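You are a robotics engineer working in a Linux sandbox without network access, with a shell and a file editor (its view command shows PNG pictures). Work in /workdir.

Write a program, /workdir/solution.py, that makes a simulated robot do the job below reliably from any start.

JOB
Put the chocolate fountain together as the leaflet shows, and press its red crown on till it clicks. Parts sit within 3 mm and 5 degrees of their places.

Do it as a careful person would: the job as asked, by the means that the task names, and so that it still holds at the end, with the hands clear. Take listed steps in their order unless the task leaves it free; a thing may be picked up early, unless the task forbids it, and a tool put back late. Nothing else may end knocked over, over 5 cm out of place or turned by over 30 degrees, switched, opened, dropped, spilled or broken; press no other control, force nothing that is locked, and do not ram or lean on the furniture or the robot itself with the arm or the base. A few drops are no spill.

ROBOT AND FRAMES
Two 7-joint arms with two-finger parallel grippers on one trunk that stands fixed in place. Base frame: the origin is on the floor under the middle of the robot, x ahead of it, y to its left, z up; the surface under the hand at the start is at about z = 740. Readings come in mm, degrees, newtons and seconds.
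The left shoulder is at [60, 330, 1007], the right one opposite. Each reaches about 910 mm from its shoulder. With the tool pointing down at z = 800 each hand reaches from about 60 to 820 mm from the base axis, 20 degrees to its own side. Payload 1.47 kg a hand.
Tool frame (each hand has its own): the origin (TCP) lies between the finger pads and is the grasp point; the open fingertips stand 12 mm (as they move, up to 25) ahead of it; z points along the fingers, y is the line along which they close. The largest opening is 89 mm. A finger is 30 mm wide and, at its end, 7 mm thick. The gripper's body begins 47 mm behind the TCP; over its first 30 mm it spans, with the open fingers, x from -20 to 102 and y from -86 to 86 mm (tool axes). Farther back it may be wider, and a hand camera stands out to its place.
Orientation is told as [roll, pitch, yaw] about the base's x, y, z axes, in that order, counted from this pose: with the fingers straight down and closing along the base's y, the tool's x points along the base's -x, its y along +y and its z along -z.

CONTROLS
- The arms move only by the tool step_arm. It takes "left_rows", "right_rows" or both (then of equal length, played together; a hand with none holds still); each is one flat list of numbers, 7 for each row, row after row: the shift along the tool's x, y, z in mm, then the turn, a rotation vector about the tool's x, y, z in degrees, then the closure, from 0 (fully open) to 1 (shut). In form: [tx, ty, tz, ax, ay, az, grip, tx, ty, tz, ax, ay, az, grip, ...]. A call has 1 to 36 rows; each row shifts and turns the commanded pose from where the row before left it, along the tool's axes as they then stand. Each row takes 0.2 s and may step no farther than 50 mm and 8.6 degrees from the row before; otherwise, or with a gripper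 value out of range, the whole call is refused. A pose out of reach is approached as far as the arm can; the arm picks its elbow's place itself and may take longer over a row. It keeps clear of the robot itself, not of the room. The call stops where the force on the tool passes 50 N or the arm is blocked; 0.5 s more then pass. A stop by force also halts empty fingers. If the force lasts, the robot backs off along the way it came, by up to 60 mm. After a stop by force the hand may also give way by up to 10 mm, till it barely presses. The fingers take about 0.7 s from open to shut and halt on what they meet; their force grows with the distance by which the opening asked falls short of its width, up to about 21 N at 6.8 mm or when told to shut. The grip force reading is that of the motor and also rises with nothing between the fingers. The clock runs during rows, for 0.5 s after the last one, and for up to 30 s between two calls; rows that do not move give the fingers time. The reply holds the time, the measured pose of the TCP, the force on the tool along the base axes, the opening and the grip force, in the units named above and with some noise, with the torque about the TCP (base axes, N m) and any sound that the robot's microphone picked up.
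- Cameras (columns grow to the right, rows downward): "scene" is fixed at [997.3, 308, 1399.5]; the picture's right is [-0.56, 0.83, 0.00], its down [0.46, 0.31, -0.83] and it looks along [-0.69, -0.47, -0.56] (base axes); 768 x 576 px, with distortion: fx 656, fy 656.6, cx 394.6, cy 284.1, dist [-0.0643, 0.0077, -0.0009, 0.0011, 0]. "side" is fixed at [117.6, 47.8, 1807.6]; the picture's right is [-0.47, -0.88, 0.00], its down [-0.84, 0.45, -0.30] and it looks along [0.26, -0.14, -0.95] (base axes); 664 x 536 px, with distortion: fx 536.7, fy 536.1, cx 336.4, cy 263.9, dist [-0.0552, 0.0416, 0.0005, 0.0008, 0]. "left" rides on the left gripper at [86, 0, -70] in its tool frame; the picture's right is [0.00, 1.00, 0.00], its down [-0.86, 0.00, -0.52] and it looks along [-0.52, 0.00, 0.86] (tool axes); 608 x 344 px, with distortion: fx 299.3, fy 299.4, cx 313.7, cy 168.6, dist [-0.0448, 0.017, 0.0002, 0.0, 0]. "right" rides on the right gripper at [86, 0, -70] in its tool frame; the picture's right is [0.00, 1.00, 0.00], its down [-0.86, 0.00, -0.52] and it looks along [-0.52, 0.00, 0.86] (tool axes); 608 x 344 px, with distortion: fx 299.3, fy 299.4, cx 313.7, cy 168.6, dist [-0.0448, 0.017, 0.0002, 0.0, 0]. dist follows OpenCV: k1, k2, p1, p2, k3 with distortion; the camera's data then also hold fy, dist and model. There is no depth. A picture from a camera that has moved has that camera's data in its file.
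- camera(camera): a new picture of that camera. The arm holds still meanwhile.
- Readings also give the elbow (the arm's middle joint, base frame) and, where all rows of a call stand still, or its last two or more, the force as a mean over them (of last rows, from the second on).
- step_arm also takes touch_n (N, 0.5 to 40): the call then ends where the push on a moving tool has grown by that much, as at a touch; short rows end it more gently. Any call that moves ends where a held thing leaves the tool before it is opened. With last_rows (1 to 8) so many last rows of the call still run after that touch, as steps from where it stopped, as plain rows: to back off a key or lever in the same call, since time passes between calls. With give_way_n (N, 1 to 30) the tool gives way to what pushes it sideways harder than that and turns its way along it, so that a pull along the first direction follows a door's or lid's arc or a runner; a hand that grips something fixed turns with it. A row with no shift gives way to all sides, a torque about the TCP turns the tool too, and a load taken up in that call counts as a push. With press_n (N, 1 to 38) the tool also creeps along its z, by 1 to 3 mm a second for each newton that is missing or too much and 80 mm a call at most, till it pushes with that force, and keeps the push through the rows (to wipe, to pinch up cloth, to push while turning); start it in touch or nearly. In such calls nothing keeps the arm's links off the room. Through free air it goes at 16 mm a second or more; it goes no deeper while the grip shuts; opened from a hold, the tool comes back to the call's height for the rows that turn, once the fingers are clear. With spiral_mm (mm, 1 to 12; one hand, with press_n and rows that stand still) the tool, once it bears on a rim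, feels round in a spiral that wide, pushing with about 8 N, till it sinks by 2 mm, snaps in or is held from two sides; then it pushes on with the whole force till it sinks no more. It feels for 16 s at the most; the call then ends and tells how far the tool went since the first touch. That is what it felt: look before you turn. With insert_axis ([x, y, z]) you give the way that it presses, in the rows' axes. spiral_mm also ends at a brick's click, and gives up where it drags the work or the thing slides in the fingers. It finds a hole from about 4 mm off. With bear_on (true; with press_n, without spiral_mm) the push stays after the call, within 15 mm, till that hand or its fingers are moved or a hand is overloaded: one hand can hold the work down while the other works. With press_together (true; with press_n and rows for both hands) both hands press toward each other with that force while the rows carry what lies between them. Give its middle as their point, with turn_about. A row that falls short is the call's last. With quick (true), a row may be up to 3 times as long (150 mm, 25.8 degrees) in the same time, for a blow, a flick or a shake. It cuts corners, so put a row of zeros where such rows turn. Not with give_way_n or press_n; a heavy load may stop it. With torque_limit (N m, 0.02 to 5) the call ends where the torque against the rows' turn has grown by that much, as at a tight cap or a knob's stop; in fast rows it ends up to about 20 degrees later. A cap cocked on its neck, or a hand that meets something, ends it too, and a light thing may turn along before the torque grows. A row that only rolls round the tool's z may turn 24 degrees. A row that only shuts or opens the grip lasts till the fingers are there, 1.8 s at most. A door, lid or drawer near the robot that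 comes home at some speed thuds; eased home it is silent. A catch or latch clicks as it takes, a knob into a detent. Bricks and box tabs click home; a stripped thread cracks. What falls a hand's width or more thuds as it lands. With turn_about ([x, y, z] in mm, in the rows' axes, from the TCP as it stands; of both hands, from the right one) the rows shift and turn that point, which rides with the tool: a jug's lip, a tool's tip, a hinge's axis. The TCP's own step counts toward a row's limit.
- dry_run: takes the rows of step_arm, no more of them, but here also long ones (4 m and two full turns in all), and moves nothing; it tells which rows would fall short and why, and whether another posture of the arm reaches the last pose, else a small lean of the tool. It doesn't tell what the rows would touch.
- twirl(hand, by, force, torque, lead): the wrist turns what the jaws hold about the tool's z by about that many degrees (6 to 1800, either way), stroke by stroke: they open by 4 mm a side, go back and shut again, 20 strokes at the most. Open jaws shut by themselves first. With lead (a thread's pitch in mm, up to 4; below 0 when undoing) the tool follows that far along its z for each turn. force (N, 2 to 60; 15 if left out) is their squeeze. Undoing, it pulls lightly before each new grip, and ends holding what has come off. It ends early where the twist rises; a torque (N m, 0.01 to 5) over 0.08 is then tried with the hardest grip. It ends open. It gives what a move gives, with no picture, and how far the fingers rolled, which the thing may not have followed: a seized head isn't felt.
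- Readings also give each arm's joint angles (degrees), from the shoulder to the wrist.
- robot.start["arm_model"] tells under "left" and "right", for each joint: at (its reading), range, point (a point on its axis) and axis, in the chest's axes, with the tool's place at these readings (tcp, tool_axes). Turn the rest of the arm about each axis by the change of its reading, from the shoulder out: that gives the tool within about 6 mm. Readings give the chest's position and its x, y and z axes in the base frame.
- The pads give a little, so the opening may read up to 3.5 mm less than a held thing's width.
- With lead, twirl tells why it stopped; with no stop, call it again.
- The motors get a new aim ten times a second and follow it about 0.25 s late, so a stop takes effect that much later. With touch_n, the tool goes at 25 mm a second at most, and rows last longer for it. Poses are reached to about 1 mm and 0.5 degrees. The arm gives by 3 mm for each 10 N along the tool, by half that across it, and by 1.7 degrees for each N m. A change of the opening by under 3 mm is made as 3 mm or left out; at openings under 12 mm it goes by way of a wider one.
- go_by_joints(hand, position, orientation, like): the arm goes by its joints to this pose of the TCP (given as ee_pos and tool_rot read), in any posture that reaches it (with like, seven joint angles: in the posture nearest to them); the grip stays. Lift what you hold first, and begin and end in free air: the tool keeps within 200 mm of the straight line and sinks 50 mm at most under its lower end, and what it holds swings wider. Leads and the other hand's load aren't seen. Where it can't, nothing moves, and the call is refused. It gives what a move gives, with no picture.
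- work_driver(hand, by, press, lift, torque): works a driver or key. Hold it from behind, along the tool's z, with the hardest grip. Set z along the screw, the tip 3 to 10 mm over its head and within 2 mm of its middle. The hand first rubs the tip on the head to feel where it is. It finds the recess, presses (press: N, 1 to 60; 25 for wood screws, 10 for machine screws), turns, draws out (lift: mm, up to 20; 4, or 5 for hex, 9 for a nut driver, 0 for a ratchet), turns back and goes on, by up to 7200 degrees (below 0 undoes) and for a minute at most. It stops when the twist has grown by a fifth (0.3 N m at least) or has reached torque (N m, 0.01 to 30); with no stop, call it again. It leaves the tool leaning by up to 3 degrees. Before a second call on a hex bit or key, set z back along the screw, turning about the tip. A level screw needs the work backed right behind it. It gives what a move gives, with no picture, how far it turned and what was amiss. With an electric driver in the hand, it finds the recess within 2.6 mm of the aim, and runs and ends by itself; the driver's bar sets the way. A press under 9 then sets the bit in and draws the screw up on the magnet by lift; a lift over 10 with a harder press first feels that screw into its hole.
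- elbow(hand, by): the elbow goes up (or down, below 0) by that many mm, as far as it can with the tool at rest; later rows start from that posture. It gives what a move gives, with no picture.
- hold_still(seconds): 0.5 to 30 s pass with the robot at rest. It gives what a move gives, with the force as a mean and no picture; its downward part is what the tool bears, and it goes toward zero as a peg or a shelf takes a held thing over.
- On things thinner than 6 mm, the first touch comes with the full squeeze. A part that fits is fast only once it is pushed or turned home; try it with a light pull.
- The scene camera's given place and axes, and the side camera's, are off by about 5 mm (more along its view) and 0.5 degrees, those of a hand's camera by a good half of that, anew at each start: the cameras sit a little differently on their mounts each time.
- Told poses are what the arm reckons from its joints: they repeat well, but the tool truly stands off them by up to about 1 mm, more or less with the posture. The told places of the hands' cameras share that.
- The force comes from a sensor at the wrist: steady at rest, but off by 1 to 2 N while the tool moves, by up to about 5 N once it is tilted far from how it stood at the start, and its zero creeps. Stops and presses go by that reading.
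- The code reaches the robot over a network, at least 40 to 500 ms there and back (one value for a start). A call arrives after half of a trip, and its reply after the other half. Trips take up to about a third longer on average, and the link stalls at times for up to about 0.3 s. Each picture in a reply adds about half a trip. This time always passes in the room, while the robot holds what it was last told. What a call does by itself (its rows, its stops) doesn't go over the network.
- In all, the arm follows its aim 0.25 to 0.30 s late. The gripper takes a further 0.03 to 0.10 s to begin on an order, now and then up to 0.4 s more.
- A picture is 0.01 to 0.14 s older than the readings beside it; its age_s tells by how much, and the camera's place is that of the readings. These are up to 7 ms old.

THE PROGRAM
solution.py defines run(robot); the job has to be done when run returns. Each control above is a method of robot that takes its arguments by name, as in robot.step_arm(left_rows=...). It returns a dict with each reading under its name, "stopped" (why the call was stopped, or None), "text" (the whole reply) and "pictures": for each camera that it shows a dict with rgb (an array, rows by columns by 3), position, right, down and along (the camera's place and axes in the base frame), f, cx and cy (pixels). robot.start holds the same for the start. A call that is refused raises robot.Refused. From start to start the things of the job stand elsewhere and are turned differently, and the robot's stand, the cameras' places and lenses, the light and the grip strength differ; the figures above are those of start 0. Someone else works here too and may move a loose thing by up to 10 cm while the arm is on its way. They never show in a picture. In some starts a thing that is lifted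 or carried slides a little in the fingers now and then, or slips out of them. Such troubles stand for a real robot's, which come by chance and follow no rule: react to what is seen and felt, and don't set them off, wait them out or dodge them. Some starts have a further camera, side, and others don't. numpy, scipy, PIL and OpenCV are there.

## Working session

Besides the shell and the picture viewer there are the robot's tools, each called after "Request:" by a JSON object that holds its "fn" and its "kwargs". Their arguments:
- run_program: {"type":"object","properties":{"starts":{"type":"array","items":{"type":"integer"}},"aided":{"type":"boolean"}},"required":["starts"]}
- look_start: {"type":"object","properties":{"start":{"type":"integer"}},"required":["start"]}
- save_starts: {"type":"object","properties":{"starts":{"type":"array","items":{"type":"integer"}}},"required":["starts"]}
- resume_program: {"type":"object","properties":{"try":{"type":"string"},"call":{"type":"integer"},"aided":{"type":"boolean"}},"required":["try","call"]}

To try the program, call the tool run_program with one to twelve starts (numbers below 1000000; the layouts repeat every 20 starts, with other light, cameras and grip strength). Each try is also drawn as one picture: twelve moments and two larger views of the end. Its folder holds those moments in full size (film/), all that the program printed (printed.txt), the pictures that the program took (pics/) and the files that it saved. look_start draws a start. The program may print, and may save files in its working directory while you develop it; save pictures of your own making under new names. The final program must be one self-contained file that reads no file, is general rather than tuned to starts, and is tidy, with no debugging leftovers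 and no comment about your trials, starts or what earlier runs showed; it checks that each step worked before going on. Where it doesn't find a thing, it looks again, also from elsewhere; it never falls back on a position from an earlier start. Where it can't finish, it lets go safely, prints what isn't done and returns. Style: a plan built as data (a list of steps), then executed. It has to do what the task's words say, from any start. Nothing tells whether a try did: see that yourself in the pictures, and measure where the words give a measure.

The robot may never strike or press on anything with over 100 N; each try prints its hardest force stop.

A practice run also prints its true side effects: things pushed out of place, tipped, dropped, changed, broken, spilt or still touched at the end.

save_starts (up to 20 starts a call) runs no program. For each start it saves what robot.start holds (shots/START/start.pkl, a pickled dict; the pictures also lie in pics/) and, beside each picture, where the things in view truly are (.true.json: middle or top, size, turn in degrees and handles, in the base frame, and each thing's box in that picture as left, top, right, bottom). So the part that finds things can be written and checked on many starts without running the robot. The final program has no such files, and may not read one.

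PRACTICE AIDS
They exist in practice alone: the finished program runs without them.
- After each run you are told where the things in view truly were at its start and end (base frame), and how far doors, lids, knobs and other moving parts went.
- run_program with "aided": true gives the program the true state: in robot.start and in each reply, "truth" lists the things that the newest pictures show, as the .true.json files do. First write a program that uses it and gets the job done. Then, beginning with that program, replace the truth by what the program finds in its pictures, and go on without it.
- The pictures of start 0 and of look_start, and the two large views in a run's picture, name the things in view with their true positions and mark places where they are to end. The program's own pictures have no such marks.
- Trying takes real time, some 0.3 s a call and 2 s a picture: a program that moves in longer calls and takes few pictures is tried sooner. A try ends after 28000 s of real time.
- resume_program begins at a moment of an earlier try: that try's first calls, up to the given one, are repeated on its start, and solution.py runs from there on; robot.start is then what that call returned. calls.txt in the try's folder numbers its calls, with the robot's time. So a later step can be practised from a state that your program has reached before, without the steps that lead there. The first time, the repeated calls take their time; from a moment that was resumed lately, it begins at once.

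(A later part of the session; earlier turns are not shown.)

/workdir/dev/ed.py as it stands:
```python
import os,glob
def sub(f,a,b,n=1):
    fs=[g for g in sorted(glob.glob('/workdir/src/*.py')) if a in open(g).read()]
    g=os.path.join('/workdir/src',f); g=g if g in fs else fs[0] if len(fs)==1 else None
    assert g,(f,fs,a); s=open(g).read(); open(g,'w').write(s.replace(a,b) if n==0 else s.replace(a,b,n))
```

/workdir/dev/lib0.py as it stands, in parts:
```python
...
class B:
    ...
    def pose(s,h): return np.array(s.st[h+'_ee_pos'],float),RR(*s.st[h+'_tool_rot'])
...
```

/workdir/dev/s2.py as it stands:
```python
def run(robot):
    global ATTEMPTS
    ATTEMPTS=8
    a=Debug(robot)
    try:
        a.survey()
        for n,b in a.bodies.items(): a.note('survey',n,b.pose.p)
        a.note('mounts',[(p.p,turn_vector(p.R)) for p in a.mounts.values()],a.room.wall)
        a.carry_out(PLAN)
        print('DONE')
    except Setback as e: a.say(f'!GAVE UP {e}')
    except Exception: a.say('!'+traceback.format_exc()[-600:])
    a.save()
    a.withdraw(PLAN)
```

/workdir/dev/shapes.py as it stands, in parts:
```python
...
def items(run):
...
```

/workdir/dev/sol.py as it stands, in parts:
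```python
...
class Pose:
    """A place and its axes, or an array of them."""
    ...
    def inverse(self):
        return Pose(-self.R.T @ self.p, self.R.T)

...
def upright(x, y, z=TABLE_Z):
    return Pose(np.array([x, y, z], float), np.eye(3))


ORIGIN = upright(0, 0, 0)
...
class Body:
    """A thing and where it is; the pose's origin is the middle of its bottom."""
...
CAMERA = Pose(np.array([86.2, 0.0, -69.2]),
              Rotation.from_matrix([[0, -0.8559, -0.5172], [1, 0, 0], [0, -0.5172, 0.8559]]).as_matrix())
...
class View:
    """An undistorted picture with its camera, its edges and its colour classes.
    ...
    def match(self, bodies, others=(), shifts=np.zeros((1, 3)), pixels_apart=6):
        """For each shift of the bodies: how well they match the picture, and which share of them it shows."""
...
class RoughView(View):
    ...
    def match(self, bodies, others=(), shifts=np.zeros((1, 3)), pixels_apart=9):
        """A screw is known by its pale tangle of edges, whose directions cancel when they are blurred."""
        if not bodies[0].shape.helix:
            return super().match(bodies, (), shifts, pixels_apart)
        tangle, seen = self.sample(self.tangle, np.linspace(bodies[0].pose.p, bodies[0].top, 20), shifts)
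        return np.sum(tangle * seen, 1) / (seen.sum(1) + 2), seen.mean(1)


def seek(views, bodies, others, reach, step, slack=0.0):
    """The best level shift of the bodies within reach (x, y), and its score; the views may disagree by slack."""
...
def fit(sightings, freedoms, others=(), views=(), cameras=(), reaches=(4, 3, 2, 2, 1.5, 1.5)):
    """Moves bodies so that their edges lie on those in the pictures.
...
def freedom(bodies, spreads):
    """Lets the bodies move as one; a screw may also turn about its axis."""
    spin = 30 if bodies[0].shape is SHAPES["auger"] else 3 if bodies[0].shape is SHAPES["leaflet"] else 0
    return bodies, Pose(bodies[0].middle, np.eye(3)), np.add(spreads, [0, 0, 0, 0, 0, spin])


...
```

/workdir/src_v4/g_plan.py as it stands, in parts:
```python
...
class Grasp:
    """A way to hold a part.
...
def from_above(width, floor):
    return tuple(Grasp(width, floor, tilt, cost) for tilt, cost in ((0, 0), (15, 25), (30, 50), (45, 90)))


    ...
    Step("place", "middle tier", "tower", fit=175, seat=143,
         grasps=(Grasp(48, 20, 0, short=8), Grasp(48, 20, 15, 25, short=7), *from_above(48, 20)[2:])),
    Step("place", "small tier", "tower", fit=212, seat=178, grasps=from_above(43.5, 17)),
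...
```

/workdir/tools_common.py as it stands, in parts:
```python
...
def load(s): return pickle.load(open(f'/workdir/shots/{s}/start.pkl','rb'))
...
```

View /workdir/runs/044_start113/film.png

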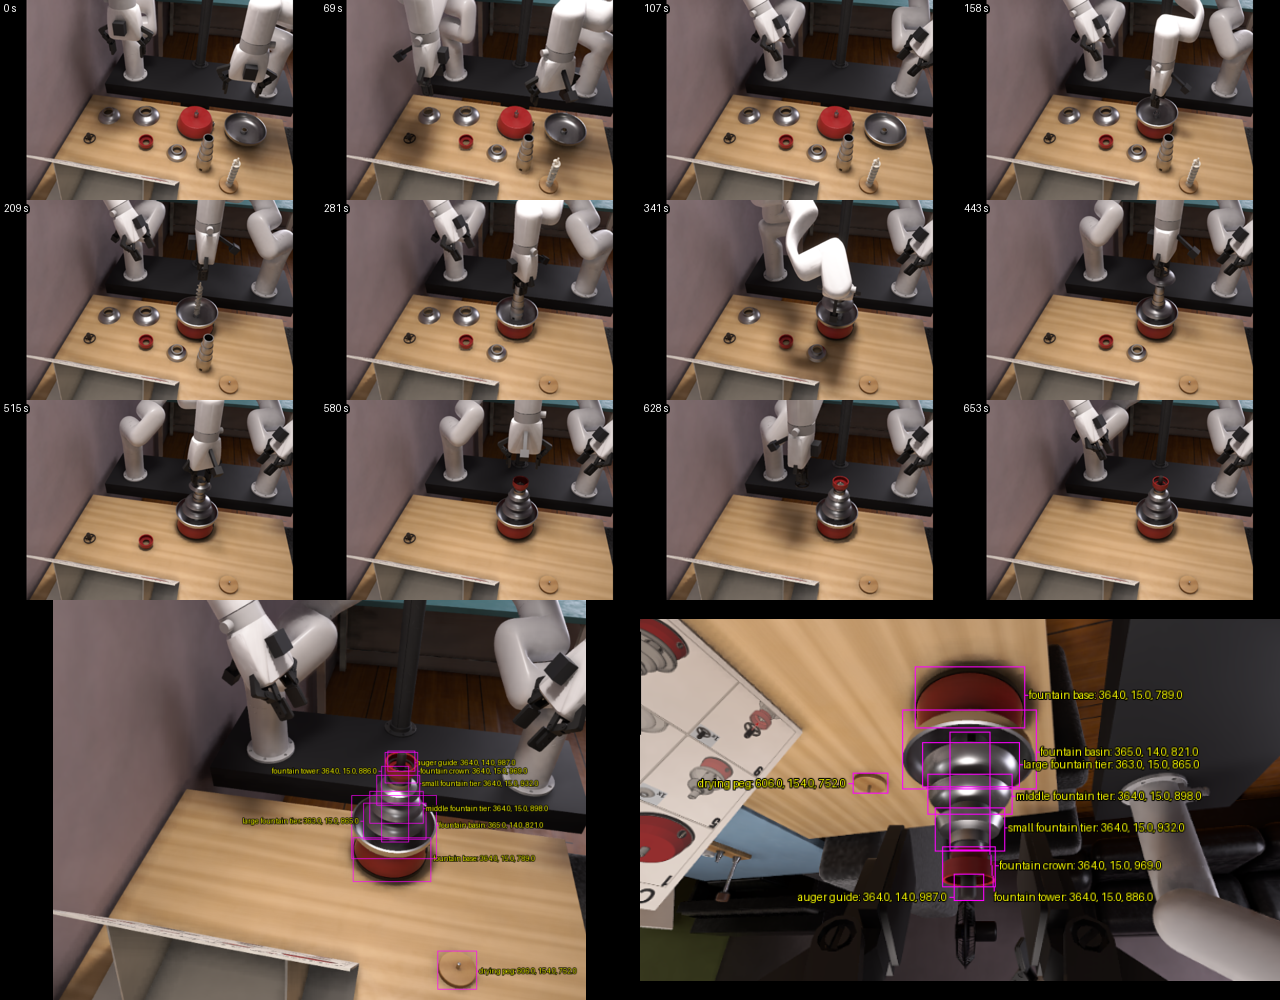

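```bash
cd /workdir && awk '{printf "%s:%s ", $1, ($4=="go_by_joints"?"J":$4=="camera"?"C":"s"); if (NR%40==0) printf "[%s s]\n",$2}' runs/044_start112/calls.txt; ls runs/044_start112/pics | grep png | tr '\n' ' '
```

```text
1:J 2:J 3:C 4:J 5:J 6:C 7:J 8:J 9:J 10:J 11:J 12:C 13:J 14:J 15:C 16:J 17:J 18:C 19:J 20:J 21:J 22:J 23:C 24:J 25:J 26:J 27:J 28:C 29:J 30:J 31:J 32:J 33:C 34:J 35:C 36:J 37:J 38:J 39:J 40:C [97.2 s]
41:J 42:J 43:J 44:J 45:C 46:J 47:C 48:C 49:s 50:J 51:J 52:C 53:s 54:C 55:s 56:C 57:s 58:s 59:s 60:C 61:J 62:J 63:s 64:s 65:C 66:C 67:C 68:s 69:s 70:s 71:s 72:s 73:s 74:s 75:C 76:C 77:C 78:s 79:J 80:C [164.5 s]
81:s 82:C 83:s 84:C 85:s 86:s 87:s 88:C 89:J 90:J 91:J 92:s 93:s 94:C 95:C 96:C 97:s 98:s 99:s 100:s 101:s 102:s 103:s 104:C 105:C 106:C 107:s 108:J 109:C 110:s 111:C 112:s 113:C 114:s 115:s 116:s 117:s 118:C 119:s 120:s [227.8 s]
121:s 122:J 123:C 124:J 125:J 126:J 127:J 128:C 129:J 130:J 131:J 132:C 133:s 134:J 135:C 136:s 137:C 138:s 139:C 140:s 141:s 142:s 143:C 144:J 145:J 146:s 147:s 148:C 149:C 150:C 151:s 152:s 153:s 154:s 155:s 156:C 157:C 158:C 159:s 160:s [340.5 s]
161:s 162:s 163:s 164:C 165:C 166:C 167:J 168:C 169:s 170:J 171:J 172:C 173:s 174:C 175:s 176:C 177:s 178:s 179:s 180:C 181:J 182:J 183:s 184:s 185:C 186:C 187:C 188:s 189:s 190:s 191:s 192:C 193:C 194:C 195:s 196:s 197:s 198:s 199:s 200:s [422.5 s]
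201:C 202:C 203:C 204:s 205:J 206:J 207:C 208:s 209:C 210:s 211:C 212:s 213:s 214:s 215:C 216:J 217:J 218:J 219:J 220:J 221:J 222:s 223:s 224:C 225:C 226:C 227:s 228:s 229:s 230:s 231:C 232:C 233:C 234:s 235:s 236:s 237:s 238:s 239:s 240:C [494.2 s]
241:C 242:C 243:s 244:J 245:J 246:C 247:s 248:C 249:s 250:C 251:s 252:s 253:s 254:C 255:J 256:J 257:s 258:s 259:C 260:C 261:C 262:s 263:s 264:s 265:C 266:C 267:C 268:s 269:s 270:s 271:s 272:s 273:s 274:C 275:C 276:C 277:s 278:J 279:C 280:s [566.2 s]
281:C 282:s 283:C 284:s 285:s 286:s 287:C 288:J 289:J 290:s 291:s 292:C 293:C 294:C 295:s 296:s 297:s 298:s 299:s 300:s 301:s 302:s 303:C 304:C 305:C 306:s 307:J 308:C 309:C 310:C 311:s 312:s 313:s 314:s 315:C 316:C 317:C 318:s 319:J 320:J [630.2 s]
321:J 322:C 323:s 324:C 325:s 326:C 327:s 328:s 329:s 330:C 331:J 332:s 333:s 334:s 335:J 336:C 337:J 338:C 339:J 340:J 341:J 342:J 343:J 344:C 345:s 346:J 347:C 348:s 349:C 350:s 351:C 352:s 353:s 354:s 355:C 356:J 357:J 358:J 359:J 360:J [705.4 s]
361:J 362:s 363:s 364:C 365:C 366:C 367:s 368:s 369:s 370:s 371:s 372:s 373:s 374:s 375:C 376:C 377:C 378:J 379:J 380:C 000_left.png 000_right.png 000_scene.png 000_side.png 003_left.png 007_left.png 015_left.png 018_right.png 022_right.png 028_right.png 035_left.png 041_left.png 043_left.png 050_right.png 056_right.png 058_right.png 059_scene.png 064_left.png 067_left.png 069_left.png 074_left.png 080_left.png 081_right.png 082_scene.png 091_left.png 093_right.png 094_scene.png 097_left.png 099_left.png 102_left.png 106_left.png 113_left.png 114_right.png 115_scene.png 124_left.png 125_right.png 126_scene.png 129_left.png 131_left.png 134_left.png 139_left.png 145_left.png 150_left.png 155_left.png 159_left.png 161_left.png 163_left.png 168_left.png 173_left.png 174_right.png 175_scene.png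 182_left.png 183_right.png 184_scene.png 190_left.png 191_right.png 192_scene.png 194_left.png 198_right.png 200_right.png 202_right.png 207_right.png 212_right.png 213_left.png 214_scene.png 219_right.png 220_left.png 221_scene.png 228_right.png 229_left.png 230_scene.png 234_right.png 236_right.png 238_right.png 242_right.png 252_right.png 253_left.png 254_scene.png 259_right.png 260_left.png 261_scene.png 268_right.png 269_left.png 270_scene.png 274_right.png 276_right.png 278_right.png 282_right.png 288_right.png 289_left.png 290_scene.png 294_right.png 295_left.png 296_scene.png 303_right.png 304_left.png 305_scene.png 308_right.png 310_right.png 312_right.png 316_right.png 321_right.png 322_left.png 324_scene.png 333_right.png 334_left.png 335_scene.png 338_right.png 339_left.png 340_scene.png 345_right.png 346_left.png 347_scene.png 352_right.png 354_right.png 356_right.png 360_right.png 367_right.png 369_right.png 375_right.png 378_right.png 380_right.png 382_right.png 387_right.png 396_right.png 397_left.png 398_scene.png 407_right.png 408_left.png 409_scene.png 412_right.png 
```

View /workdir/runs/044_start112/film.png

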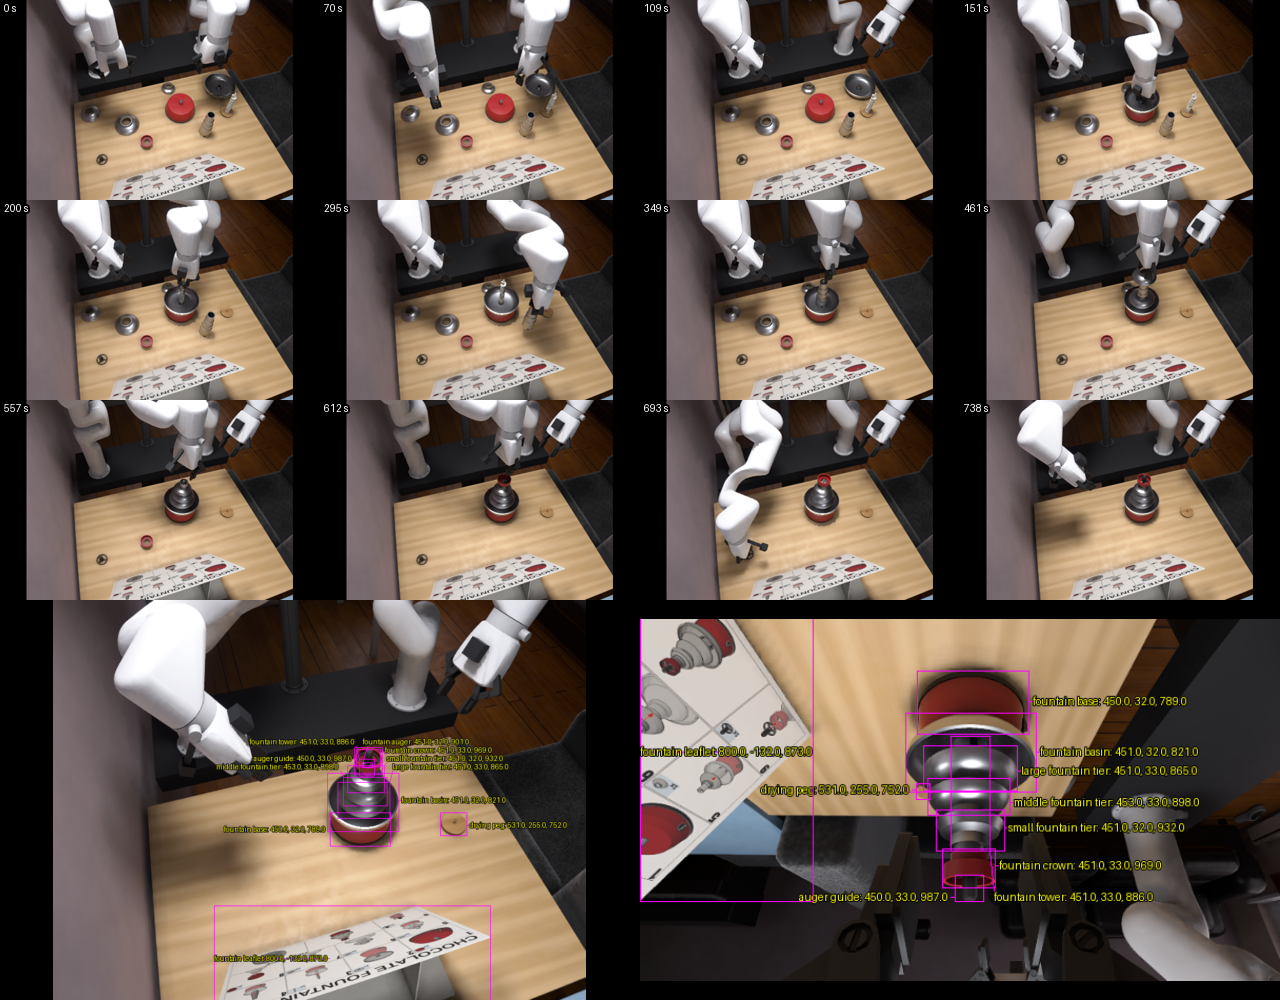

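```bash
cd /workdir && cat > dev/t22.py <<'EOF'
import glob,re,sys,collections
import numpy as np
D=collections.defaultdict(list)
for f in sorted(sum([glob.glob(f'/workdir/runs/{p}*/notes.txt') for p in sys.argv[1:]],[])):
    r=f.split('/')[-2]; tilt={}; inj=set()
    for l in open(f):
        m=re.match(r'!?\d+ \d+s choose ([a-z ]+) (left|right) (\S+)',l)
        if m: tilt[m[1]]=m[3]; inj.discard(m[1])
        m=re.match(r'!?\d+ INJECTED drop of ([a-z ]+?)( off|$)',l)
        if m: inj.add(m[1])
        m=re.match(r'!?(\d+) \d+s seated ([a-z ]+) \[(.*?)\] (\S+) (\S+) TRUE \[(.*?)\] (\S+) tilt 0',l)
        if m:
            v=np.array(m[3].split(),float); t=np.array(m[6].split(),float)
            D[m[2],'inj' if m[2] in inj else tilt.get(m[2],'?') if 'tier' in m[2] else ''].append((np.linalg.norm(t),np.linalg.norm(v[:2]),np.linalg.norm(v[:2]-t),r[-2:]))
for k in sorted(D):
    v=np.array([x[:3] for x in D[k]]); print(*k,len(v),'true rms %.2f max %.1f | seen rms %.2f max %.1f | err rms %.2f max %.1f'%tuple(x for c in v.T for x in(np.sqrt(np.mean(c**2)),c.max())),[(round(a,1),round(b,1),r) for a,b,c,r in sorted(D[k])[::-1][:3]].__repr__().replace('np.float64',''))
EOF
python dev/t22.py 02 03 04; python - <<'EOF'
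import json,glob
f=sorted(glob.glob('/workdir/shots/*/pics/*.true.json'))[0]; print(f); print(json.dumps(json.load(open(f)))[:900])
EOF
```

```text
auger  54 true rms 0.89 max 1.4 | seen rms 0.57 max 1.0 | err rms 0.70 max 1.4 [((1.4), (1.0), '86'), ((1.4), (0.8), '52'), ((1.4), (0.2), '41')]
basin  62 true rms 0.94 max 1.4 | seen rms 0.72 max 1.5 | err rms 0.95 max 2.2 [((1.4), (0.7), '46'), ((1.4), (0.6), '79'), ((1.4), (0.5), '43')]
crown  62 true rms 1.04 max 2.2 | seen rms 0.77 max 2.0 | err rms 0.94 max 2.0 [((2.2), (1.2), '42'), ((2.2), (1.1), '42'), ((2.0), (1.2), '52')]
crown inj 6 true rms 260.98 max 401.5 | seen rms 1.33 max 2.0 | err rms 261.14 max 402.8 [((401.5), (1.4), '53'), ((401.5), (0.8), '53'), ((174.9), (1.1), '56')]
guide  27 true rms 1.17 max 2.2 | seen rms 0.77 max 1.5 | err rms 1.01 max 2.1 [((2.2), (0.4), '80'), ((2.0), (1.5), '90'), ((2.0), (1.1), '42')]
guide inj 4 true rms 1.50 max 2.2 | seen rms 1.24 max 1.5 | err rms 0.98 max 1.4 [((2.2), (0.9), '52'), ((1.4), (1.5), '53'), ((1.0), (1.3), '56')]
large tier 45 32 true rms 1.02 max 1.4 | seen rms 1.19 max 2.9 | err rms 1.34 max 3.0 [((1.4), (1.8), '46'), ((1.4), (1.1), '90'), ((1.4), (1.0), '89')]
large tier inj 8 true rms 1.54 max 2.2 | seen rms 1.93 max 3.3 | err rms 1.77 max 3.1 [((2.2), (1.8), '52'), ((2.2), (0.9), '56'), ((1.4), (2.3), '53')]
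middle tier 0 28 true rms 1.02 max 1.4 | seen rms 0.72 max 1.3 | err rms 0.77 max 1.3 [((1.4), (1.1), '46'), ((1.4), (1.1), '50'), ((1.4), (1.0), '90')]
middle tier 15 1 true rms 1.41 max 1.4 | seen rms 0.62 max 0.6 | err rms 0.91 max 0.9 [((1.4), (0.6), '88')]
middle tier 30 2 true rms 1.00 max 1.0 | seen rms 0.86 max 1.2 | err rms 0.62 max 0.8 [((1.0), (1.2), '48'), ((1.0), (0.3), '91')]
middle tier inj 5 true rms 1.67 max 2.2 | seen rms 1.41 max 2.3 | err rms 0.77 max 1.3 [((2.2), (2.3), '52'), ((2.2), (1.0), '53'), ((2.0), (1.7), '52')]
small tier 0 27 true rms 1.07 max 2.2 | seen rms 0.66 max 1.1 | err rms 0.83 max 1.7 [((2.2), (0.7), '80'), ((1.4), (1.0), '39'), ((1.4), (1.0), '53')]
small tier 15 5 true rms 1.00 max 1.4 | seen rms 0.83 max 1.2 | err rms 0.78 max 1.0 [((1.4), (0.9), '52'), ((1.0), (1.2), '81'), ((1.0), (0.6), '88')]
small tier 30 1 true rms 1.00 max 1.0 | seen rms 0.32 max 0.3 | err rms 1.11 max 1.1 [((1.0), (0.3), '91')]
small tier inj 1 true rms 0.00 max 0.0 | seen rms 0.92 max 0.9 | err rms 0.92 max 0.9 [((0.0), (0.9), '54')]
tower  53 true rms 1.06 max 2.2 | seen rms 0.85 max 2.7 | err rms 0.79 max 1.9 [((2.2), (1.2), '56'), ((2.0), (1.8), '55'), ((1.4), (2.7), '59')]
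/workdir/shots/0/pics/000_left.true.json
{"time_s": 0.0, "things": [{"name": "fountain base", "centre": [365.0, -89.0, 789.0], "size": [152.0, 152.0, 99.0], "yaw": -93.0, "tilt": 0, "foot_top_z": [740.0, 839.0], "box": [139, -12, 306, 63]}, {"name": "fountain basin", "centre": [281.0, 154.0, 758.0], "size": [163.0, 159.0, 37.0], "yaw": 74.0, "tilt": 0, "foot_top_z": [740.0, 777.0]}, {"name": "fountain auger", "centre": [594.0, 72.0, 827.0], "size": [24.0, 24.0, 154.0], "yaw": -89.0, "tilt": 0, "foot_top_z": [750.0, 904.0], "box": [363, 172, 405, 273]}, {"name": "fountain tower", "centre": [518.0, -37.0, 820.0], "size": [52.0, 49.0, 160.0], "yaw": 116.0, "tilt": 0, "foot_top_z": [740.0, 900.0], "box": [253, 103, 309, 219]}, {"name": "large fountain tier", "centre": [315.0, -249.0, 757.0], "size": [124.0, 118.0, 34.0], "yaw": -88.0, "tilt": 0, "foot_top_z": [740.0, 774.0], "box": [58, -10, 90, -6]}, {"name": "middle fountain tier
```

```bash
cd /workdir && cat runs/044_start112/pics/259_right.json | head -c 700; echo; python - <<'EOF'
import cv2,numpy as np,json
d='/workdir/runs/044_start112/pics/'
ims=[]
for n in ('242_right','252_right','259_right','268_right'):
    im=cv2.imread(d+n+'.png'); j=json.load(open(d+n+'.json')); print(n,j['position'])
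    ims.append(cv2.resize(im[40:344,160:464],None,fx=1.6,fy=1.6,interpolation=cv2.INTER_CUBIC))
cv2.imwrite('/workdir/dev/o.png',np.vstack([np.hstack(ims[:2]),np.hstack(ims[2:])]))
EOF
```

```text
{"position": [456.5, -52.0, 1036.7], "right": [-0.9989, -0.0485, -0.0009], "down": [-0.0423, 0.8601, 0.5084], "along": [-0.0239, 0.5078, -0.8612], "f": 299.3, "cx": 313.7, "cy": 168.6, "fy": 299.4, "dist": [-0.0448, 0.017, 0.0002, 0.0, 0], "model": "radial", "age_s": 0.05}
242_right [266.7, -454.7, 922.2]
252_right [454.2, -52.8, 1112.8]
259_right [456.5, -52.0, 1036.7]
268_right [454.5, -54.2, 1102.8]
```

View /workdir/dev/o.png

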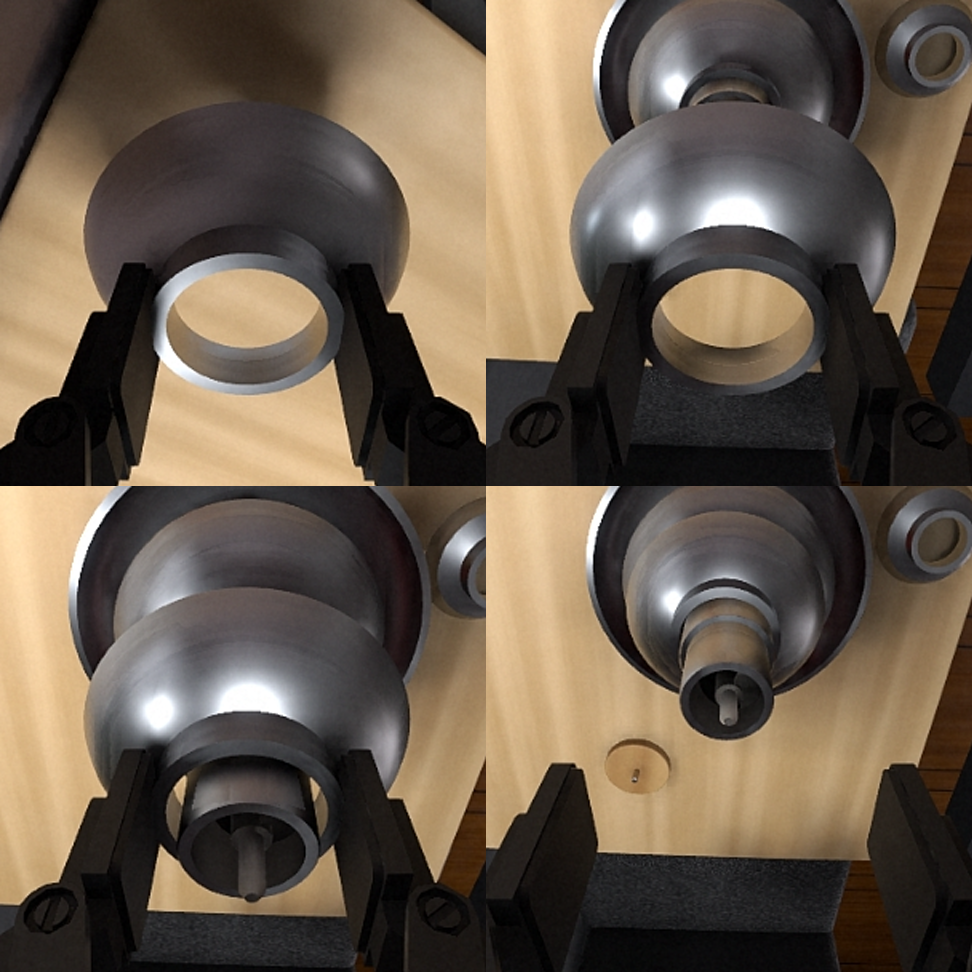

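```bash
cd /workdir && cat src/*.py > dev/sol.py && cat > dev/t23.py <<'EOF'
from vis import *
import json
d='/workdir/runs/044_start112/pics/'
def view(n,opening=74):
    j=json.load(open(d+n+'.json')); j['rgb']=cv2.imread(d+n+'.png')[...,::-1].copy(); name=n.split('_')[1]
    told=Pose(np.array(j['position']),np.array([j['right'],j['down'],j['along']]).T)
    return View(name,j,[(np.zeros((1,3)),np.ones(1))],M,(told@CAMERA.inverse()).p,opening)
seat={'base':0,'basin':62,'auger':84,'tower':66,'large tier':108,'middle tier':143,'small tier':178,'crown':214}
for ns,k in ((('268_right','269_left','270_scene'),6),(('288_right','289_left','290_scene'),6),(('294_right','295_left','296_scene'),6),(('303_right','304_left','305_scene'),7),(('321_right','322_left','324_scene'),7),(('333_right','334_left','335_scene'),8),(('345_right','346_left','347_scene'),8),(('407_right','408_left','409_scene'),8)):
    M=dict.fromkeys(['left','right','scene'],ORIGIN); V=[view(n) for n in ns]
    B=[Body(n,upright(451,32.5,740+z)) for n,z in list(seat.items())[:k]]
    for v in V:
        s=seek([v],B,[],(12,12),0.7)[0]; M[v.name]=Pose(-s@v.told.R,np.eye(3))
    S=[(v,b) for v in V for b in B if b.name!='auger']
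    fit(S,[],B,V,['left','right','scene'],(3,2,2,1.5))
    fit(S,[freedom([b],[3,3,0,0,0,0]) for b in B[1:]],B,V,reaches=(3,3,2,2,1.5,1.5))
    print(ns[0],' | '.join(f"{b.name[:6]} {np.round(b.pose.p[:2]-[451,32.5],1)}" for b in B[1:] if b.name!='auger'))
EOF
cd dev && python t23.py
```

```text
268_right basin [-0.2 -0.3] | tower [0.3 1. ] | large  [0.  0.2] | middle [1.4 1. ]
288_right basin [-0.1 -0.2] | tower [0.  0.7] | large  [0.2 0.1] | middle [1.4 0.9]
294_right basin [ 0.  -0.1] | tower [0.1 1.1] | large  [-0.  0.] | middle [1.2 0.3]
303_right basin [ 0.1 -0.1] | tower [0.3 1.8] | large  [0.4 0.3] | middle [1.9 1.3] | small  [-0.1  0.8]
321_right basin [ 0.1 -0.1] | tower [0.4 1.8] | large  [0.4 0.4] | middle [1.9 1.2] | small  [0.1 0.6]
333_right basin [ 0. -0.] | tower [0.4 1.1] | large  [0.3 0.3] | middle [1.8 1. ] | small  [-0.1  0.2] | crown [0.4 1.2]
345_right basin [ 0.2 -0. ] | tower [0.1 1. ] | large  [0.5 0.3] | middle [1.9 1. ] | small  [-0.1  0.1] | crown [0.4 0.7]
407_right basin [ 0.3 -0.1] | tower [0. 0.] | large  [0.6 0.5] | middle [2.1 1.1] | small  [ 0.1 -0.2] | crown [0.5 0.4]
```

```bash
cd /workdir && cp solution.py dev/final_044.py && python - <<'EOF'
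import sys; sys.path.insert(0,'dev')
from ed import sub
sub('g_plan.py','grasps=(Grasp(48, 20, 0, short=8), Grasp(48, 20, 15, 25, short=7), *from_above(48, 20)[2:])),','grasps=from_above(48, 20)[2:] + (Grasp(48, 20, 0, 150, short=8), Grasp(48, 20, 15, 175, short=7))),')
EOF
bash dev/mk2.sh dev/dbg.py dev/s2.py && python -c "import ast;ast.parse(open('solution.py').read());print('ok')"; cat dev/t19.py
```

```text
ok
import glob,re,sys,collections
import numpy as np
S=collections.defaultdict(list); P=collections.defaultdict(list)
for f in sorted(sum([glob.glob(f'/workdir/runs/{p}*/notes.txt') for p in sys.argv[1:]],[])):
    part=None; n=0
    for l in open(f):
        m=re.search(r' choose (.*) (left|right) (\S+)',l)
        if m: part=(m[1],m[3]); n=0
        if ' gate ' in l: n+=1
        if (' seated ' in l or "won't go" in l) and n: S[part].append(n); n=0
for k in sorted(S): print(k,len(S[k]),sorted(collections.Counter(S[k]).items()))
```

Request:
{"fn": "run_program", "kwargs": {"starts": [1,2,3,8,12,14,16,17], "aided": true}}

```text
start 1: the program ran to its end; ended at 616 s after 339 calls; force stops 0; side effects: none; picture: runs/045_start1/film.png
truly, at the start (base frame, mm): fountain base middle [513.0, -74.0, 789.0], turned 65.0 degrees; fountain basin middle [386.0, 216.0, 758.0], turned 176.0 degrees; fountain auger middle [538.0, 211.0, 827.0], turned -103.0 degrees; fountain tower middle [630.0, 110.0, 820.0], turned -27.0 degrees; large fountain tier middle [322.0, -204.0, 757.0], turned 106.0 degrees; middle fountain tier middle [376.0, -434.0, 755.0], turned 13.0 degrees; small fountain tier middle [467.0, -261.0, 754.0], turned 31.0 degrees; auger guide middle [567.0, -468.0, 756.0], turned 94.0 degrees; fountain crown middle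 [573.0, -350.0, 755.0], turned 11.0 degrees; drying peg middle [538.0, 211.0, 752.0], turned -103.0 degrees; fountain leaflet middle [747.0, -203.0, 873.0], turned -95.0 degrees
truly, at the end (base frame, mm): fountain base middle [513.0, -74.0, 789.0], turned 65.0 degrees; fountain basin middle [513.0, -75.0, 821.0], turned 161.0 degrees; fountain auger middle [513.0, -74.0, 901.0], turned -149.0 degrees; fountain tower middle [513.0, -75.0, 886.0], turned -27.0 degrees; large fountain tier middle [513.0, -75.0, 865.0], turned 105.0 degrees; middle fountain tier middle [514.0, -75.0, 898.0], turned 118.0 degrees; small fountain tier middle [513.0, -74.0, 932.0], turned 35.0 degrees; auger guide middle [513.0, -75.0, 987.0], turned 169.0 degrees; fountain crown middle [513.0, -75.0, 969.0], turned 11.0 degrees; drying peg middle [538.0, 211.0, 752.0], turned -103.0 degrees; fountain leaflet middle [747.0, -203.0, 873.0], turned -95.0 degrees
DONE

start 2: the program ran to its end; ended at 570 s after 363 calls; force stops 0; side effects: none; picture: runs/045_start2/film.png
truly, at the start (base frame, mm): fountain base middle [432.0, -3.0, 789.0], turned 8.0 degrees; fountain basin middle [418.0, 217.0, 758.0], turned -94.0 degrees; fountain auger middle [634.0, 237.0, 827.0], turned -118.0 degrees; fountain tower middle [738.0, 177.0, 820.0], turned -46.0 degrees; large fountain tier middle [405.0, -175.0, 757.0], turned -90.0 degrees; middle fountain tier middle [379.0, -327.0, 755.0], turned -74.0 degrees; small fountain tier middle [633.0, -355.0, 754.0], turned -44.0 degrees; auger guide middle [533.0, -196.0, 756.0], turned -126.0 degrees; fountain crown middle [614.0, -221.0, 755.0], turned 98.0 degrees; drying peg middle [634.0, 237.0, 752.0],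 turned -118.0 degrees; fountain leaflet middle [828.0, -148.0, 873.0], turned -85.0 degrees
truly, at the end (base frame, mm): fountain base middle [432.0, -3.0, 789.0], turned 8.0 degrees; fountain basin middle [432.0, -4.0, 821.0], turned -94.0 degrees; fountain auger middle [432.0, -3.0, 901.0], turned -143.0 degrees; fountain tower middle [432.0, -4.0, 886.0], turned -70.0 degrees; large fountain tier middle [431.0, -3.0, 865.0], turned -70.0 degrees; middle fountain tier middle [432.0, -4.0, 898.0], turned -95.0 degrees; small fountain tier middle [431.0, -3.0, 932.0], turned 1.0 degrees; auger guide middle [432.0, -4.0, 987.0], turned -111.0 degrees; fountain crown middle [432.0, -4.0, 969.0], turned 111.0 degrees; drying peg middle [634.0, 237.0, 752.0], turned -118.0 degrees
DONE

start 3: the program ran to its end; ended at 627 s after 366 calls; force stops 0; side effects: none; picture: runs/045_start3/film.png
truly, at the start (base frame, mm): fountain base middle [496.0, -67.0, 789.0], turned -86.0 degrees; fountain basin middle [404.0, 151.0, 758.0], turned 60.0 degrees; fountain auger middle [640.0, 90.0, 827.0], turned -52.0 degrees; fountain tower middle [648.0, -188.0, 820.0], turned 66.0 degrees; large fountain tier middle [402.0, -260.0, 757.0], turned -82.0 degrees; middle fountain tier middle [425.0, -428.0, 755.0], turned -86.0 degrees; small fountain tier middle [551.0, -211.0, 754.0], turned -94.0 degrees; auger guide middle [547.0, -473.0, 756.0], turned 140.0 degrees; fountain crown middle [578.0, -326.0, 755.0], turned 99.0 degrees; drying peg middle [640.0, 90.0, 752.0], turned -52.0 degrees
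truly, at the end (base frame, mm): fountain base middle [496.0, -67.0, 789.0], turned -86.0 degrees; fountain basin middle [496.0, -67.0, 821.0], turned 61.0 degrees; fountain auger middle [496.0, -67.0, 901.0], turned -63.0 degrees; fountain tower middle [497.0, -67.0, 886.0], turned 66.0 degrees; large fountain tier middle [497.0, -67.0, 865.0], turned -112.0 degrees; middle fountain tier middle [497.0, -66.0, 898.0], turned -143.0 degrees; small fountain tier middle [497.0, -67.0, 932.0], turned -94.0 degrees; auger guide middle [497.0, -66.0, 987.0], turned -130.0 degrees; fountain crown middle [497.0, -67.0, 969.0], turned 114.0 degrees; drying peg middle [640.0, 90.0, 752.0], turned -52.0 degrees
!55 MOVED basin [404.0, 151.0, 758.0] -> [452.0, 109.0, 758.0] tilt 0
Trying again: the basin isn't where it was.
DONE

start 8: the program ran to its end; ended at 1048 s after 488 calls; force stops 0; side effects: none; picture: runs/045_start8/film.png
truly, at the start (base frame, mm): fountain base middle [628.0, 3.0, 789.0], turned -89.0 degrees; fountain basin middle [516.0, 228.0, 758.0], turned -111.0 degrees; fountain auger middle [706.0, 231.0, 827.0], turned -86.0 degrees; fountain tower middle [766.0, 145.0, 820.0], turned 143.0 degrees; large fountain tier middle [561.0, -266.0, 757.0], turned 171.0 degrees; middle fountain tier middle [497.0, -426.0, 755.0], turned -138.0 degrees; small fountain tier middle [709.0, -135.0, 754.0], turned -180.0 degrees; auger guide middle [685.0, -320.0, 756.0], turned 143.0 degrees; fountain crown middle [595.0, -137.0, 755.0], turned -178.0 degrees; drying peg middle [706.0, 231.0, 752.0], turned -86.0 degrees
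truly, at the end (base frame, mm): fountain base middle [628.0, 3.0, 789.0], turned -89.0 degrees; fountain basin middle [628.0, 2.0, 821.0], turned -111.0 degrees; fountain auger middle [628.0, 2.0, 901.0], turned -101.0 degrees; fountain tower middle [628.0, 3.0, 886.0], turned 133.0 degrees; large fountain tier middle [628.0, 3.0, 865.0], turned -144.0 degrees; middle fountain tier middle [628.0, 2.0, 898.0], turned -61.0 degrees; small fountain tier middle [628.0, 2.0, 932.0], turned 165.0 degrees; auger guide middle [627.0, 2.0, 987.0], turned -173.0 degrees; fountain crown middle [628.0, 3.0, 969.0], turned -122.0 degrees; drying peg middle [706.0, 231.0, 752.0], turned -86.0 degrees; fountain leaflet middle [888.0, -199.0, 873.0], turned -94.0 degrees
Trying again: the crown won't go down.
!393 MOVED crown [401.0, 31.0, 755.0] -> [468.0, -2.0, 755.0] tilt 0
Trying again: the crown isn't where it was.
DONE

start 12: the program ran to its end; ended at 564 s after 344 calls; force stops 0; side effects: none; picture: runs/045_start12/film.png
truly, at the start (base frame, mm): fountain base middle [450.0, 32.0, 789.0], turned -86.0 degrees; fountain basin middle [380.0, 283.0, 758.0], turned -97.0 degrees; fountain auger middle [531.0, 255.0, 827.0], turned -96.0 degrees; fountain tower middle [600.0, 104.0, 820.0], turned 65.0 degrees; large fountain tier middle [454.0, -241.0, 757.0], turned -95.0 degrees; middle fountain tier middle [339.0, -409.0, 755.0], turned 60.0 degrees; small fountain tier middle [300.0, 18.0, 754.0], turned 70.0 degrees; auger guide middle [595.0, -381.0, 756.0], turned -171.0 degrees; fountain crown middle [576.0, -172.0, 755.0], turned -89.0 degrees; drying peg middle [531.0, 255.0, 752.0], turned -96.0 degrees; fountain leaflet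 middle [800.0, -132.0, 873.0], turned -90.0 degrees
truly, at the end (base frame, mm): fountain base middle [450.0, 32.0, 789.0], turned -86.0 degrees; fountain basin middle [450.0, 31.0, 821.0], turned -115.0 degrees; fountain auger middle [450.0, 32.0, 901.0], turned -107.0 degrees; fountain tower middle [450.0, 32.0, 886.0], turned 80.0 degrees; large fountain tier middle [450.0, 32.0, 865.0], turned -116.0 degrees; middle fountain tier middle [450.0, 31.0, 898.0], turned 130.0 degrees; small fountain tier middle [450.0, 32.0, 932.0], turned 70.0 degrees; auger guide middle [450.0, 32.0, 987.0], turned -96.0 degrees; fountain crown middle [450.0, 32.0, 969.0], turned -60.0 degrees; drying peg middle [531.0, 255.0, 752.0], turned -96.0 degrees
DONE

start 14: the program ran to its end; ended at 618 s after 318 calls; force stops 0; side effects: none; picture: runs/045_start14/film.png
truly, at the start (base frame, mm): fountain base middle [405.0, 4.0, 789.0], turned -95.0 degrees; fountain basin middle [379.0, 253.0, 758.0], turned -90.0 degrees; fountain auger middle [571.0, 225.0, 827.0], turned -126.0 degrees; fountain tower middle [610.0, 121.0, 820.0], turned 115.0 degrees; large fountain tier middle [338.0, -171.0, 757.0], turned -5.0 degrees; middle fountain tier middle [361.0, -359.0, 755.0], turned -83.0 degrees; small fountain tier middle [562.0, -267.0, 754.0], turned -170.0 degrees; auger guide middle [543.0, -146.0, 756.0], turned -26.0 degrees; fountain crown middle [552.0, 0.0, 755.0], turned 61.0 degrees; drying peg middle [571.0, 225.0, 752.0], turned -126.0 degrees
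truly, at the end (base frame, mm): fountain base middle [405.0, 4.0, 789.0], turned -95.0 degrees; fountain basin middle [405.0, 5.0, 821.0], turned -104.0 degrees; fountain auger middle [405.0, 5.0, 901.0], turned -145.0 degrees; fountain tower middle [405.0, 4.0, 886.0], turned 130.0 degrees; large fountain tier middle [405.0, 4.0, 865.0], turned -5.0 degrees; middle fountain tier middle [405.0, 5.0, 898.0], turned -112.0 degrees; small fountain tier middle [405.0, 5.0, 932.0], turned -80.0 degrees; auger guide middle [405.0, 4.0, 987.0], turned 4.0 degrees; fountain crown middle [405.0, 4.0, 969.0], turned 59.0 degrees; drying peg middle [571.0, 225.0, 752.0], turned -126.0 degrees; fountain leaflet middle [795.0, -167.0, 873.0], turned -100.0 degrees
DONE

start 16: the program ran to its end; ended at 763 s after 364 calls; force stops 0; side effects: none; picture: runs/045_start16/film.png
truly, at the start (base frame, mm): fountain base middle [451.0, -14.0, 789.0], turned -91.0 degrees; fountain basin middle [365.0, 243.0, 758.0], turned -56.0 degrees; fountain auger middle [608.0, 220.0, 827.0], turned -87.0 degrees; fountain tower middle [646.0, 59.0, 820.0], turned -33.0 degrees; large fountain tier middle [346.0, -174.0, 757.0], turned -94.0 degrees; middle fountain tier middle [357.0, -367.0, 755.0], turned 93.0 degrees; small fountain tier middle [539.0, -149.0, 754.0], turned -91.0 degrees; auger guide middle [518.0, -356.0, 756.0], turned 127.0 degrees; fountain crown middle [519.0, -270.0, 755.0], turned -75.0 degrees; fountain leaflet middle [734.0, -213.0, 873.0], turned -83.0 degrees; drying peg middle [608.0, 220.0, 752.0], turned -87.0 degrees
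truly, at the end (base frame, mm): fountain base middle [451.0, -14.0, 789.0], turned -91.0 degrees; fountain basin middle [450.0, -14.0, 821.0], turned -70.0 degrees; fountain tower middle [450.0, -14.0, 886.0], turned -12.0 degrees; large fountain tier middle [449.0, -14.0, 865.0], turned -85.0 degrees; middle fountain tier middle [449.0, -14.0, 898.0], turned 65.0 degrees; small fountain tier middle [450.0, -14.0, 932.0], turned -106.0 degrees; auger guide middle [450.0, -13.0, 987.0], turned 168.0 degrees; fountain crown middle [450.0, -14.0, 969.0], turned -58.0 degrees; drying peg middle [608.0, 219.0, 752.0], turned -87.0 degrees; fountain leaflet middle [734.0, -213.0, 873.0], turned -83.0 degrees
!323 go_by_joints STOP stopped (right hand): the held thing left the tool; the commanded pose is now the measured one
Trying again: the right arm was stopped (right hand): the held thing left the tool; the commanded pose is now the measured one.
DONE

start 17: the program ran to its end; ended at 586 s after 362 calls; force stops 0; side effects: none; picture: runs/045_start17/film.png
truly, at the start (base frame, mm): fountain base middle [332.0, 22.0, 789.0], turned 91.0 degrees; fountain basin middle [294.0, 229.0, 758.0], turned -97.0 degrees; fountain auger middle [481.0, 134.0, 827.0], turned -110.0 degrees; fountain tower middle [583.0, 96.0, 820.0], turned 150.0 degrees; large fountain tier middle [537.0, -56.0, 757.0], turned 58.0 degrees; middle fountain tier middle [313.0, -403.0, 755.0], turned -19.0 degrees; small fountain tier middle [474.0, -449.0, 754.0], turned -27.0 degrees; auger guide middle [541.0, -323.0, 756.0], turned 129.0 degrees; fountain crown middle [398.0, -193.0, 755.0], turned 156.0 degrees; drying peg middle [481.0, 134.0, 752.0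], turned -110.0 degrees; fountain leaflet middle [749.0, -214.0, 873.0], turned -90.0 degrees
truly, at the end (base frame, mm): fountain base middle [332.0, 22.0, 789.0], turned 91.0 degrees; fountain basin middle [332.0, 21.0, 821.0], turned -96.0 degrees; fountain tower middle [332.0, 21.0, 886.0], turned 138.0 degrees; large fountain tier middle [332.0, 21.0, 865.0], turned 58.0 degrees; middle fountain tier middle [331.0, 20.0, 898.0], turned -40.0 degrees; small fountain tier middle [332.0, 21.0, 932.0], turned 43.0 degrees; auger guide middle [332.0, 21.0, 987.0], turned 173.0 degrees; fountain crown middle [332.0, 21.0, 969.0], turned 171.0 degrees; drying peg middle [481.0, 134.0, 752.0], turned -110.0 degrees
!193 step_arm STOP stopped in row 7 (right hand): the held thing left the tool; the commanded pose is now the measured one
Trying again: the middle tier has left the fingers.
DONE
```

```bash
cd /workdir && python dev/t19.py 045; python dev/t22.py 045 | grep tier; awk '/choose crown/{c++} c==1' runs/045_start8/notes.txt | grep -v " bring \| check " | cut -c1-170 | head -70
```

```text
('auger', '0') 7 [(1, 7)]
('auger', '15') 1 [(1, 1)]
('basin', '0') 8 [(1, 6), (2, 2)]
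('crown', '0') 7 [(1, 6), (3, 1)]
('crown', '15') 2 [(2, 1), (15, 1)]
('guide', '0') 6 [(1, 6)]
('guide', '15') 2 [(1, 2)]
('large tier', '45') 8 [(1, 4), (2, 3), (3, 1)]
('middle tier', '30') 8 [(1, 4), (2, 2), (3, 1), (4, 1)]
('small tier', '0') 7 [(1, 5), (3, 2)]
('small tier', '15') 1 [(1, 1)]
('tower', '0') 4 [(1, 3), (2, 1)]
('tower', '15') 3 [(1, 2), (6, 1)]
('tower', '30') 1 [(2, 1)]
large tier 45 8 true rms 1.06 max 2.0 | seen rms 0.83 max 1.2 | err rms 0.80 max 1.2 [((2.0), (1.0), '16'), ((1.0), (1.1), 't3'), ((1.0), (0.8), '17')]
middle tier 30 8 true rms 1.37 max 2.2 | seen rms 0.94 max 1.6 | err rms 0.72 max 1.1 [((2.2), (1.4), '17'), ((2.0), (1.6), '16'), ((1.4), (0.4), 't8')]
small tier 0 7 true rms 0.93 max 1.0 | seen rms 0.44 max 0.6 | err rms 0.82 max 1.3 [((1.0), (0.6), 't3'), ((1.0), (0.6), '16'), ((1.0), (0.5), 't1')]
small tier 15 1 true rms 1.00 max 1.0 | seen rms 0.21 max 0.2 | err rms 1.18 max 1.2 [((1.0), (0.2), 't8')]
279 628s choose crown right 15
283 637s confirm crown [593.6 -137.2 740.0] 0.69 err [-1.4 -0.19]
285 642s confirm crown [593.5 -137.1 740.0] 0.60 err [-1.5 -0.06]
287 645s confirm crown [593.5 -137.0 740.0] 0.58 err [-1.5 -0.05]
288 647s at grip [-0.08 -0.18 0.15]
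289 649s closed 55.6 [0.40 -0.10 -0.50]
291 652s slide crown [-0.78 -0.16 1.8]
291 652s load crown 0.58 0.12 err [-1.5 -0.32 1.9] tilt 0
291 652s carry 12.9 145.2
297 661s slide crown [0.09 0.15 -0.09]
297 661s find stack 0.65 [0.00 0.70 0.00]
297 661s stack tower [627.4 4.3 806.0] ([-0.55 0.68 1.2] [-0.63 -0.03 0.06]) err [0.39 1.3]
297 661s load crown 0.52 0.49 err [-0.95 0.03 1.9] tilt 0
300 671s gate [0.33 0.39 2.4] [0.00 0.00 0.00]
301 674s lower [0.99 0.26 11.5] [0.40 -0.10 0.50]
302 676s feel [-0.90 -0.40 0.00] [-8.9 -38.4 0.00] 227.0
304 679s gate [-0.97 -0.01 3.7] [-0.36 -0.38 0.00]
305 682s lower [-0.41 0.16 11.6] [0.10 -0.10 0.30]
306 685s feel [-0.70 -0.40 0.00] [41.1 -0.50 0.00] 227.1
308 687s gate [0.53 -0.99 4.1] [0.50 -1.0 0.00]
309 691s lower [0.28 -1.1 11.6] [0.60 0.10 0.10]
310 693s feel [-0.40 -0.50 0.00] [-88.7 44.2 0.00] 227.0
312 696s gate [0.20 0.33 3.0] [0.24 0.09 0.00]
313 699s lower [0.30 0.33 11.4] [0.50 0.10 0.50]
314 702s feel [-0.40 -0.10 0.00] [-29.8 -41.5 0.00] 226.9
316 705s gate [-1.4 -0.51 3.5] [-1.0 -0.92 0.00]
317 708s lower [-0.40 -0.60 11.6] [0.50 0.00 0.10]
318 711s feel [-0.40 -0.10 0.00] [-20.1 -42.3 0.00] 227.0
323 714s slide crown [-0.64 -1.1 0.66]
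323 714s find stack 0.65 [0.00 0.00 0.00]
323 714s stack tower [627.5 4.1 806.0] ([-0.61 -0.17 0.97] [-0.74 -0.55 -0.15]) err [0.54 1.1]
323 714s load crown 0.46 0.66 err [-1.2 -0.65 1.9] tilt 1
324 719s gate [-0.27 0.22 3.6] [0.57 -0.36 0.00]
325 722s lower [-0.00 -0.14 11.9] [0.40 0.10 0.10]
326 725s feel [-0.90 -0.50 0.00] [19.8 -6.3 0.00] 227.3
328 728s gate [-0.55 0.43 3.7] [-0.19 0.71 0.00]
329 731s lower [-0.40 0.76 11.9] [0.40 -0.10 -0.10]
330 733s feel [-0.20 -0.40 0.00] [-37.7 39.5 0.00] 227.4
332 736s gate [-0.24 -0.19 3.6] [-0.78 -0.27 0.00]
333 739s lower [-0.34 -0.19 11.8] [0.40 -0.10 0.30]
334 742s feel [-0.40 -0.50 0.00] [-9.9 32.8 0.00] 227.2
336 744s gate [-0.03 1.5 3.3] [0.21 1.3 0.00]
337 748s lower [0.67 2.1 11.7] [0.50 -0.20 -0.10]
338 750s feel [0.10 -0.40 0.00] [-67.4 80.6 0.00] 227.1
340 753s gate [-1.6 1.6 3.0] [-1.8 1.8 0.00]
341 756s lower [-1.7 1.3 11.7] [0.40 -0.10 0.20]
342 758s feel [-0.40 -0.40 0.00] [9.6 9.5 -0.00] 227.2
347 762s slide crown [-0.37 -0.76 0.39]
347 762s find stack 0.64 [0.00 0.70 0.00]
347 762s stack tower [627.2 4.5 806.0] ([-0.90 0.17 1.0] [-0.93 -0.12 0.16]) err [-0.75 1.5]
347 762s load crown 0.45 0.95 err [-1.5 -0.33 2.1] tilt 1
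348 767s gate [0.58 -0.03 3.3] [0.40 -0.86 0.00]
349 770s lower [-0.55 -0.98 12.1] [0.50 0.00 0.20]
350 773s feel [0.00 -0.40 0.00] [-25.1 18.5 0.00] 227.5
352 776s gate [-0.05 1.1 2.7] [-0.19 1.3 0.00]
353 778s lower [0.05 1.0 12.0] [0.80 0.10 -0.20]
354 781s feel [-0.30 -0.50 0.00] [-3.9 22.2 0.00] 227.5
356 784s gate [-1.3 -0.32 2.6] [-1.4 -0.17 0.00]
357 787s lower [-1.2 -0.36 11.8] [0.90 -0.20 0.10]
358 790s feel [-0.60 -0.50 0.00] [38.5 -35.6 0.00] 227.2
360 792s gate [1.1 0.73 3.3] [1.0 -0.28 0.00]
361 796s lower [-0.01 0.17 12.1] [0.40 0.20 0.10]
362 798s feel [-0.50 -0.50 0.00] [23.0 31.9 -0.00] 227.5
364 801s gate [0.54 1.1 3.1] [-0.34 1.4 0.00]
365 804s lower [0.44 1.3 11.8] [0.30 -0.30 0.20]
366 807s feel [-0.60 -0.70 0.00] [-20.9 42.2 0.00] 227.3
371 810s slide crown [-0.47 -0.73 0.39]
371 810s find stack 0.65 [0.70 0.70 0.00]
371 810s stack tower [627.3 4.4 806.0] ([-0.88 0.22 0.98] [-0.85 -0.15 0.28]) err [-0.66 1.4]
371 810s load crown 0.45 0.92 err [-1.9 -0.43 2.2] tilt 1
```

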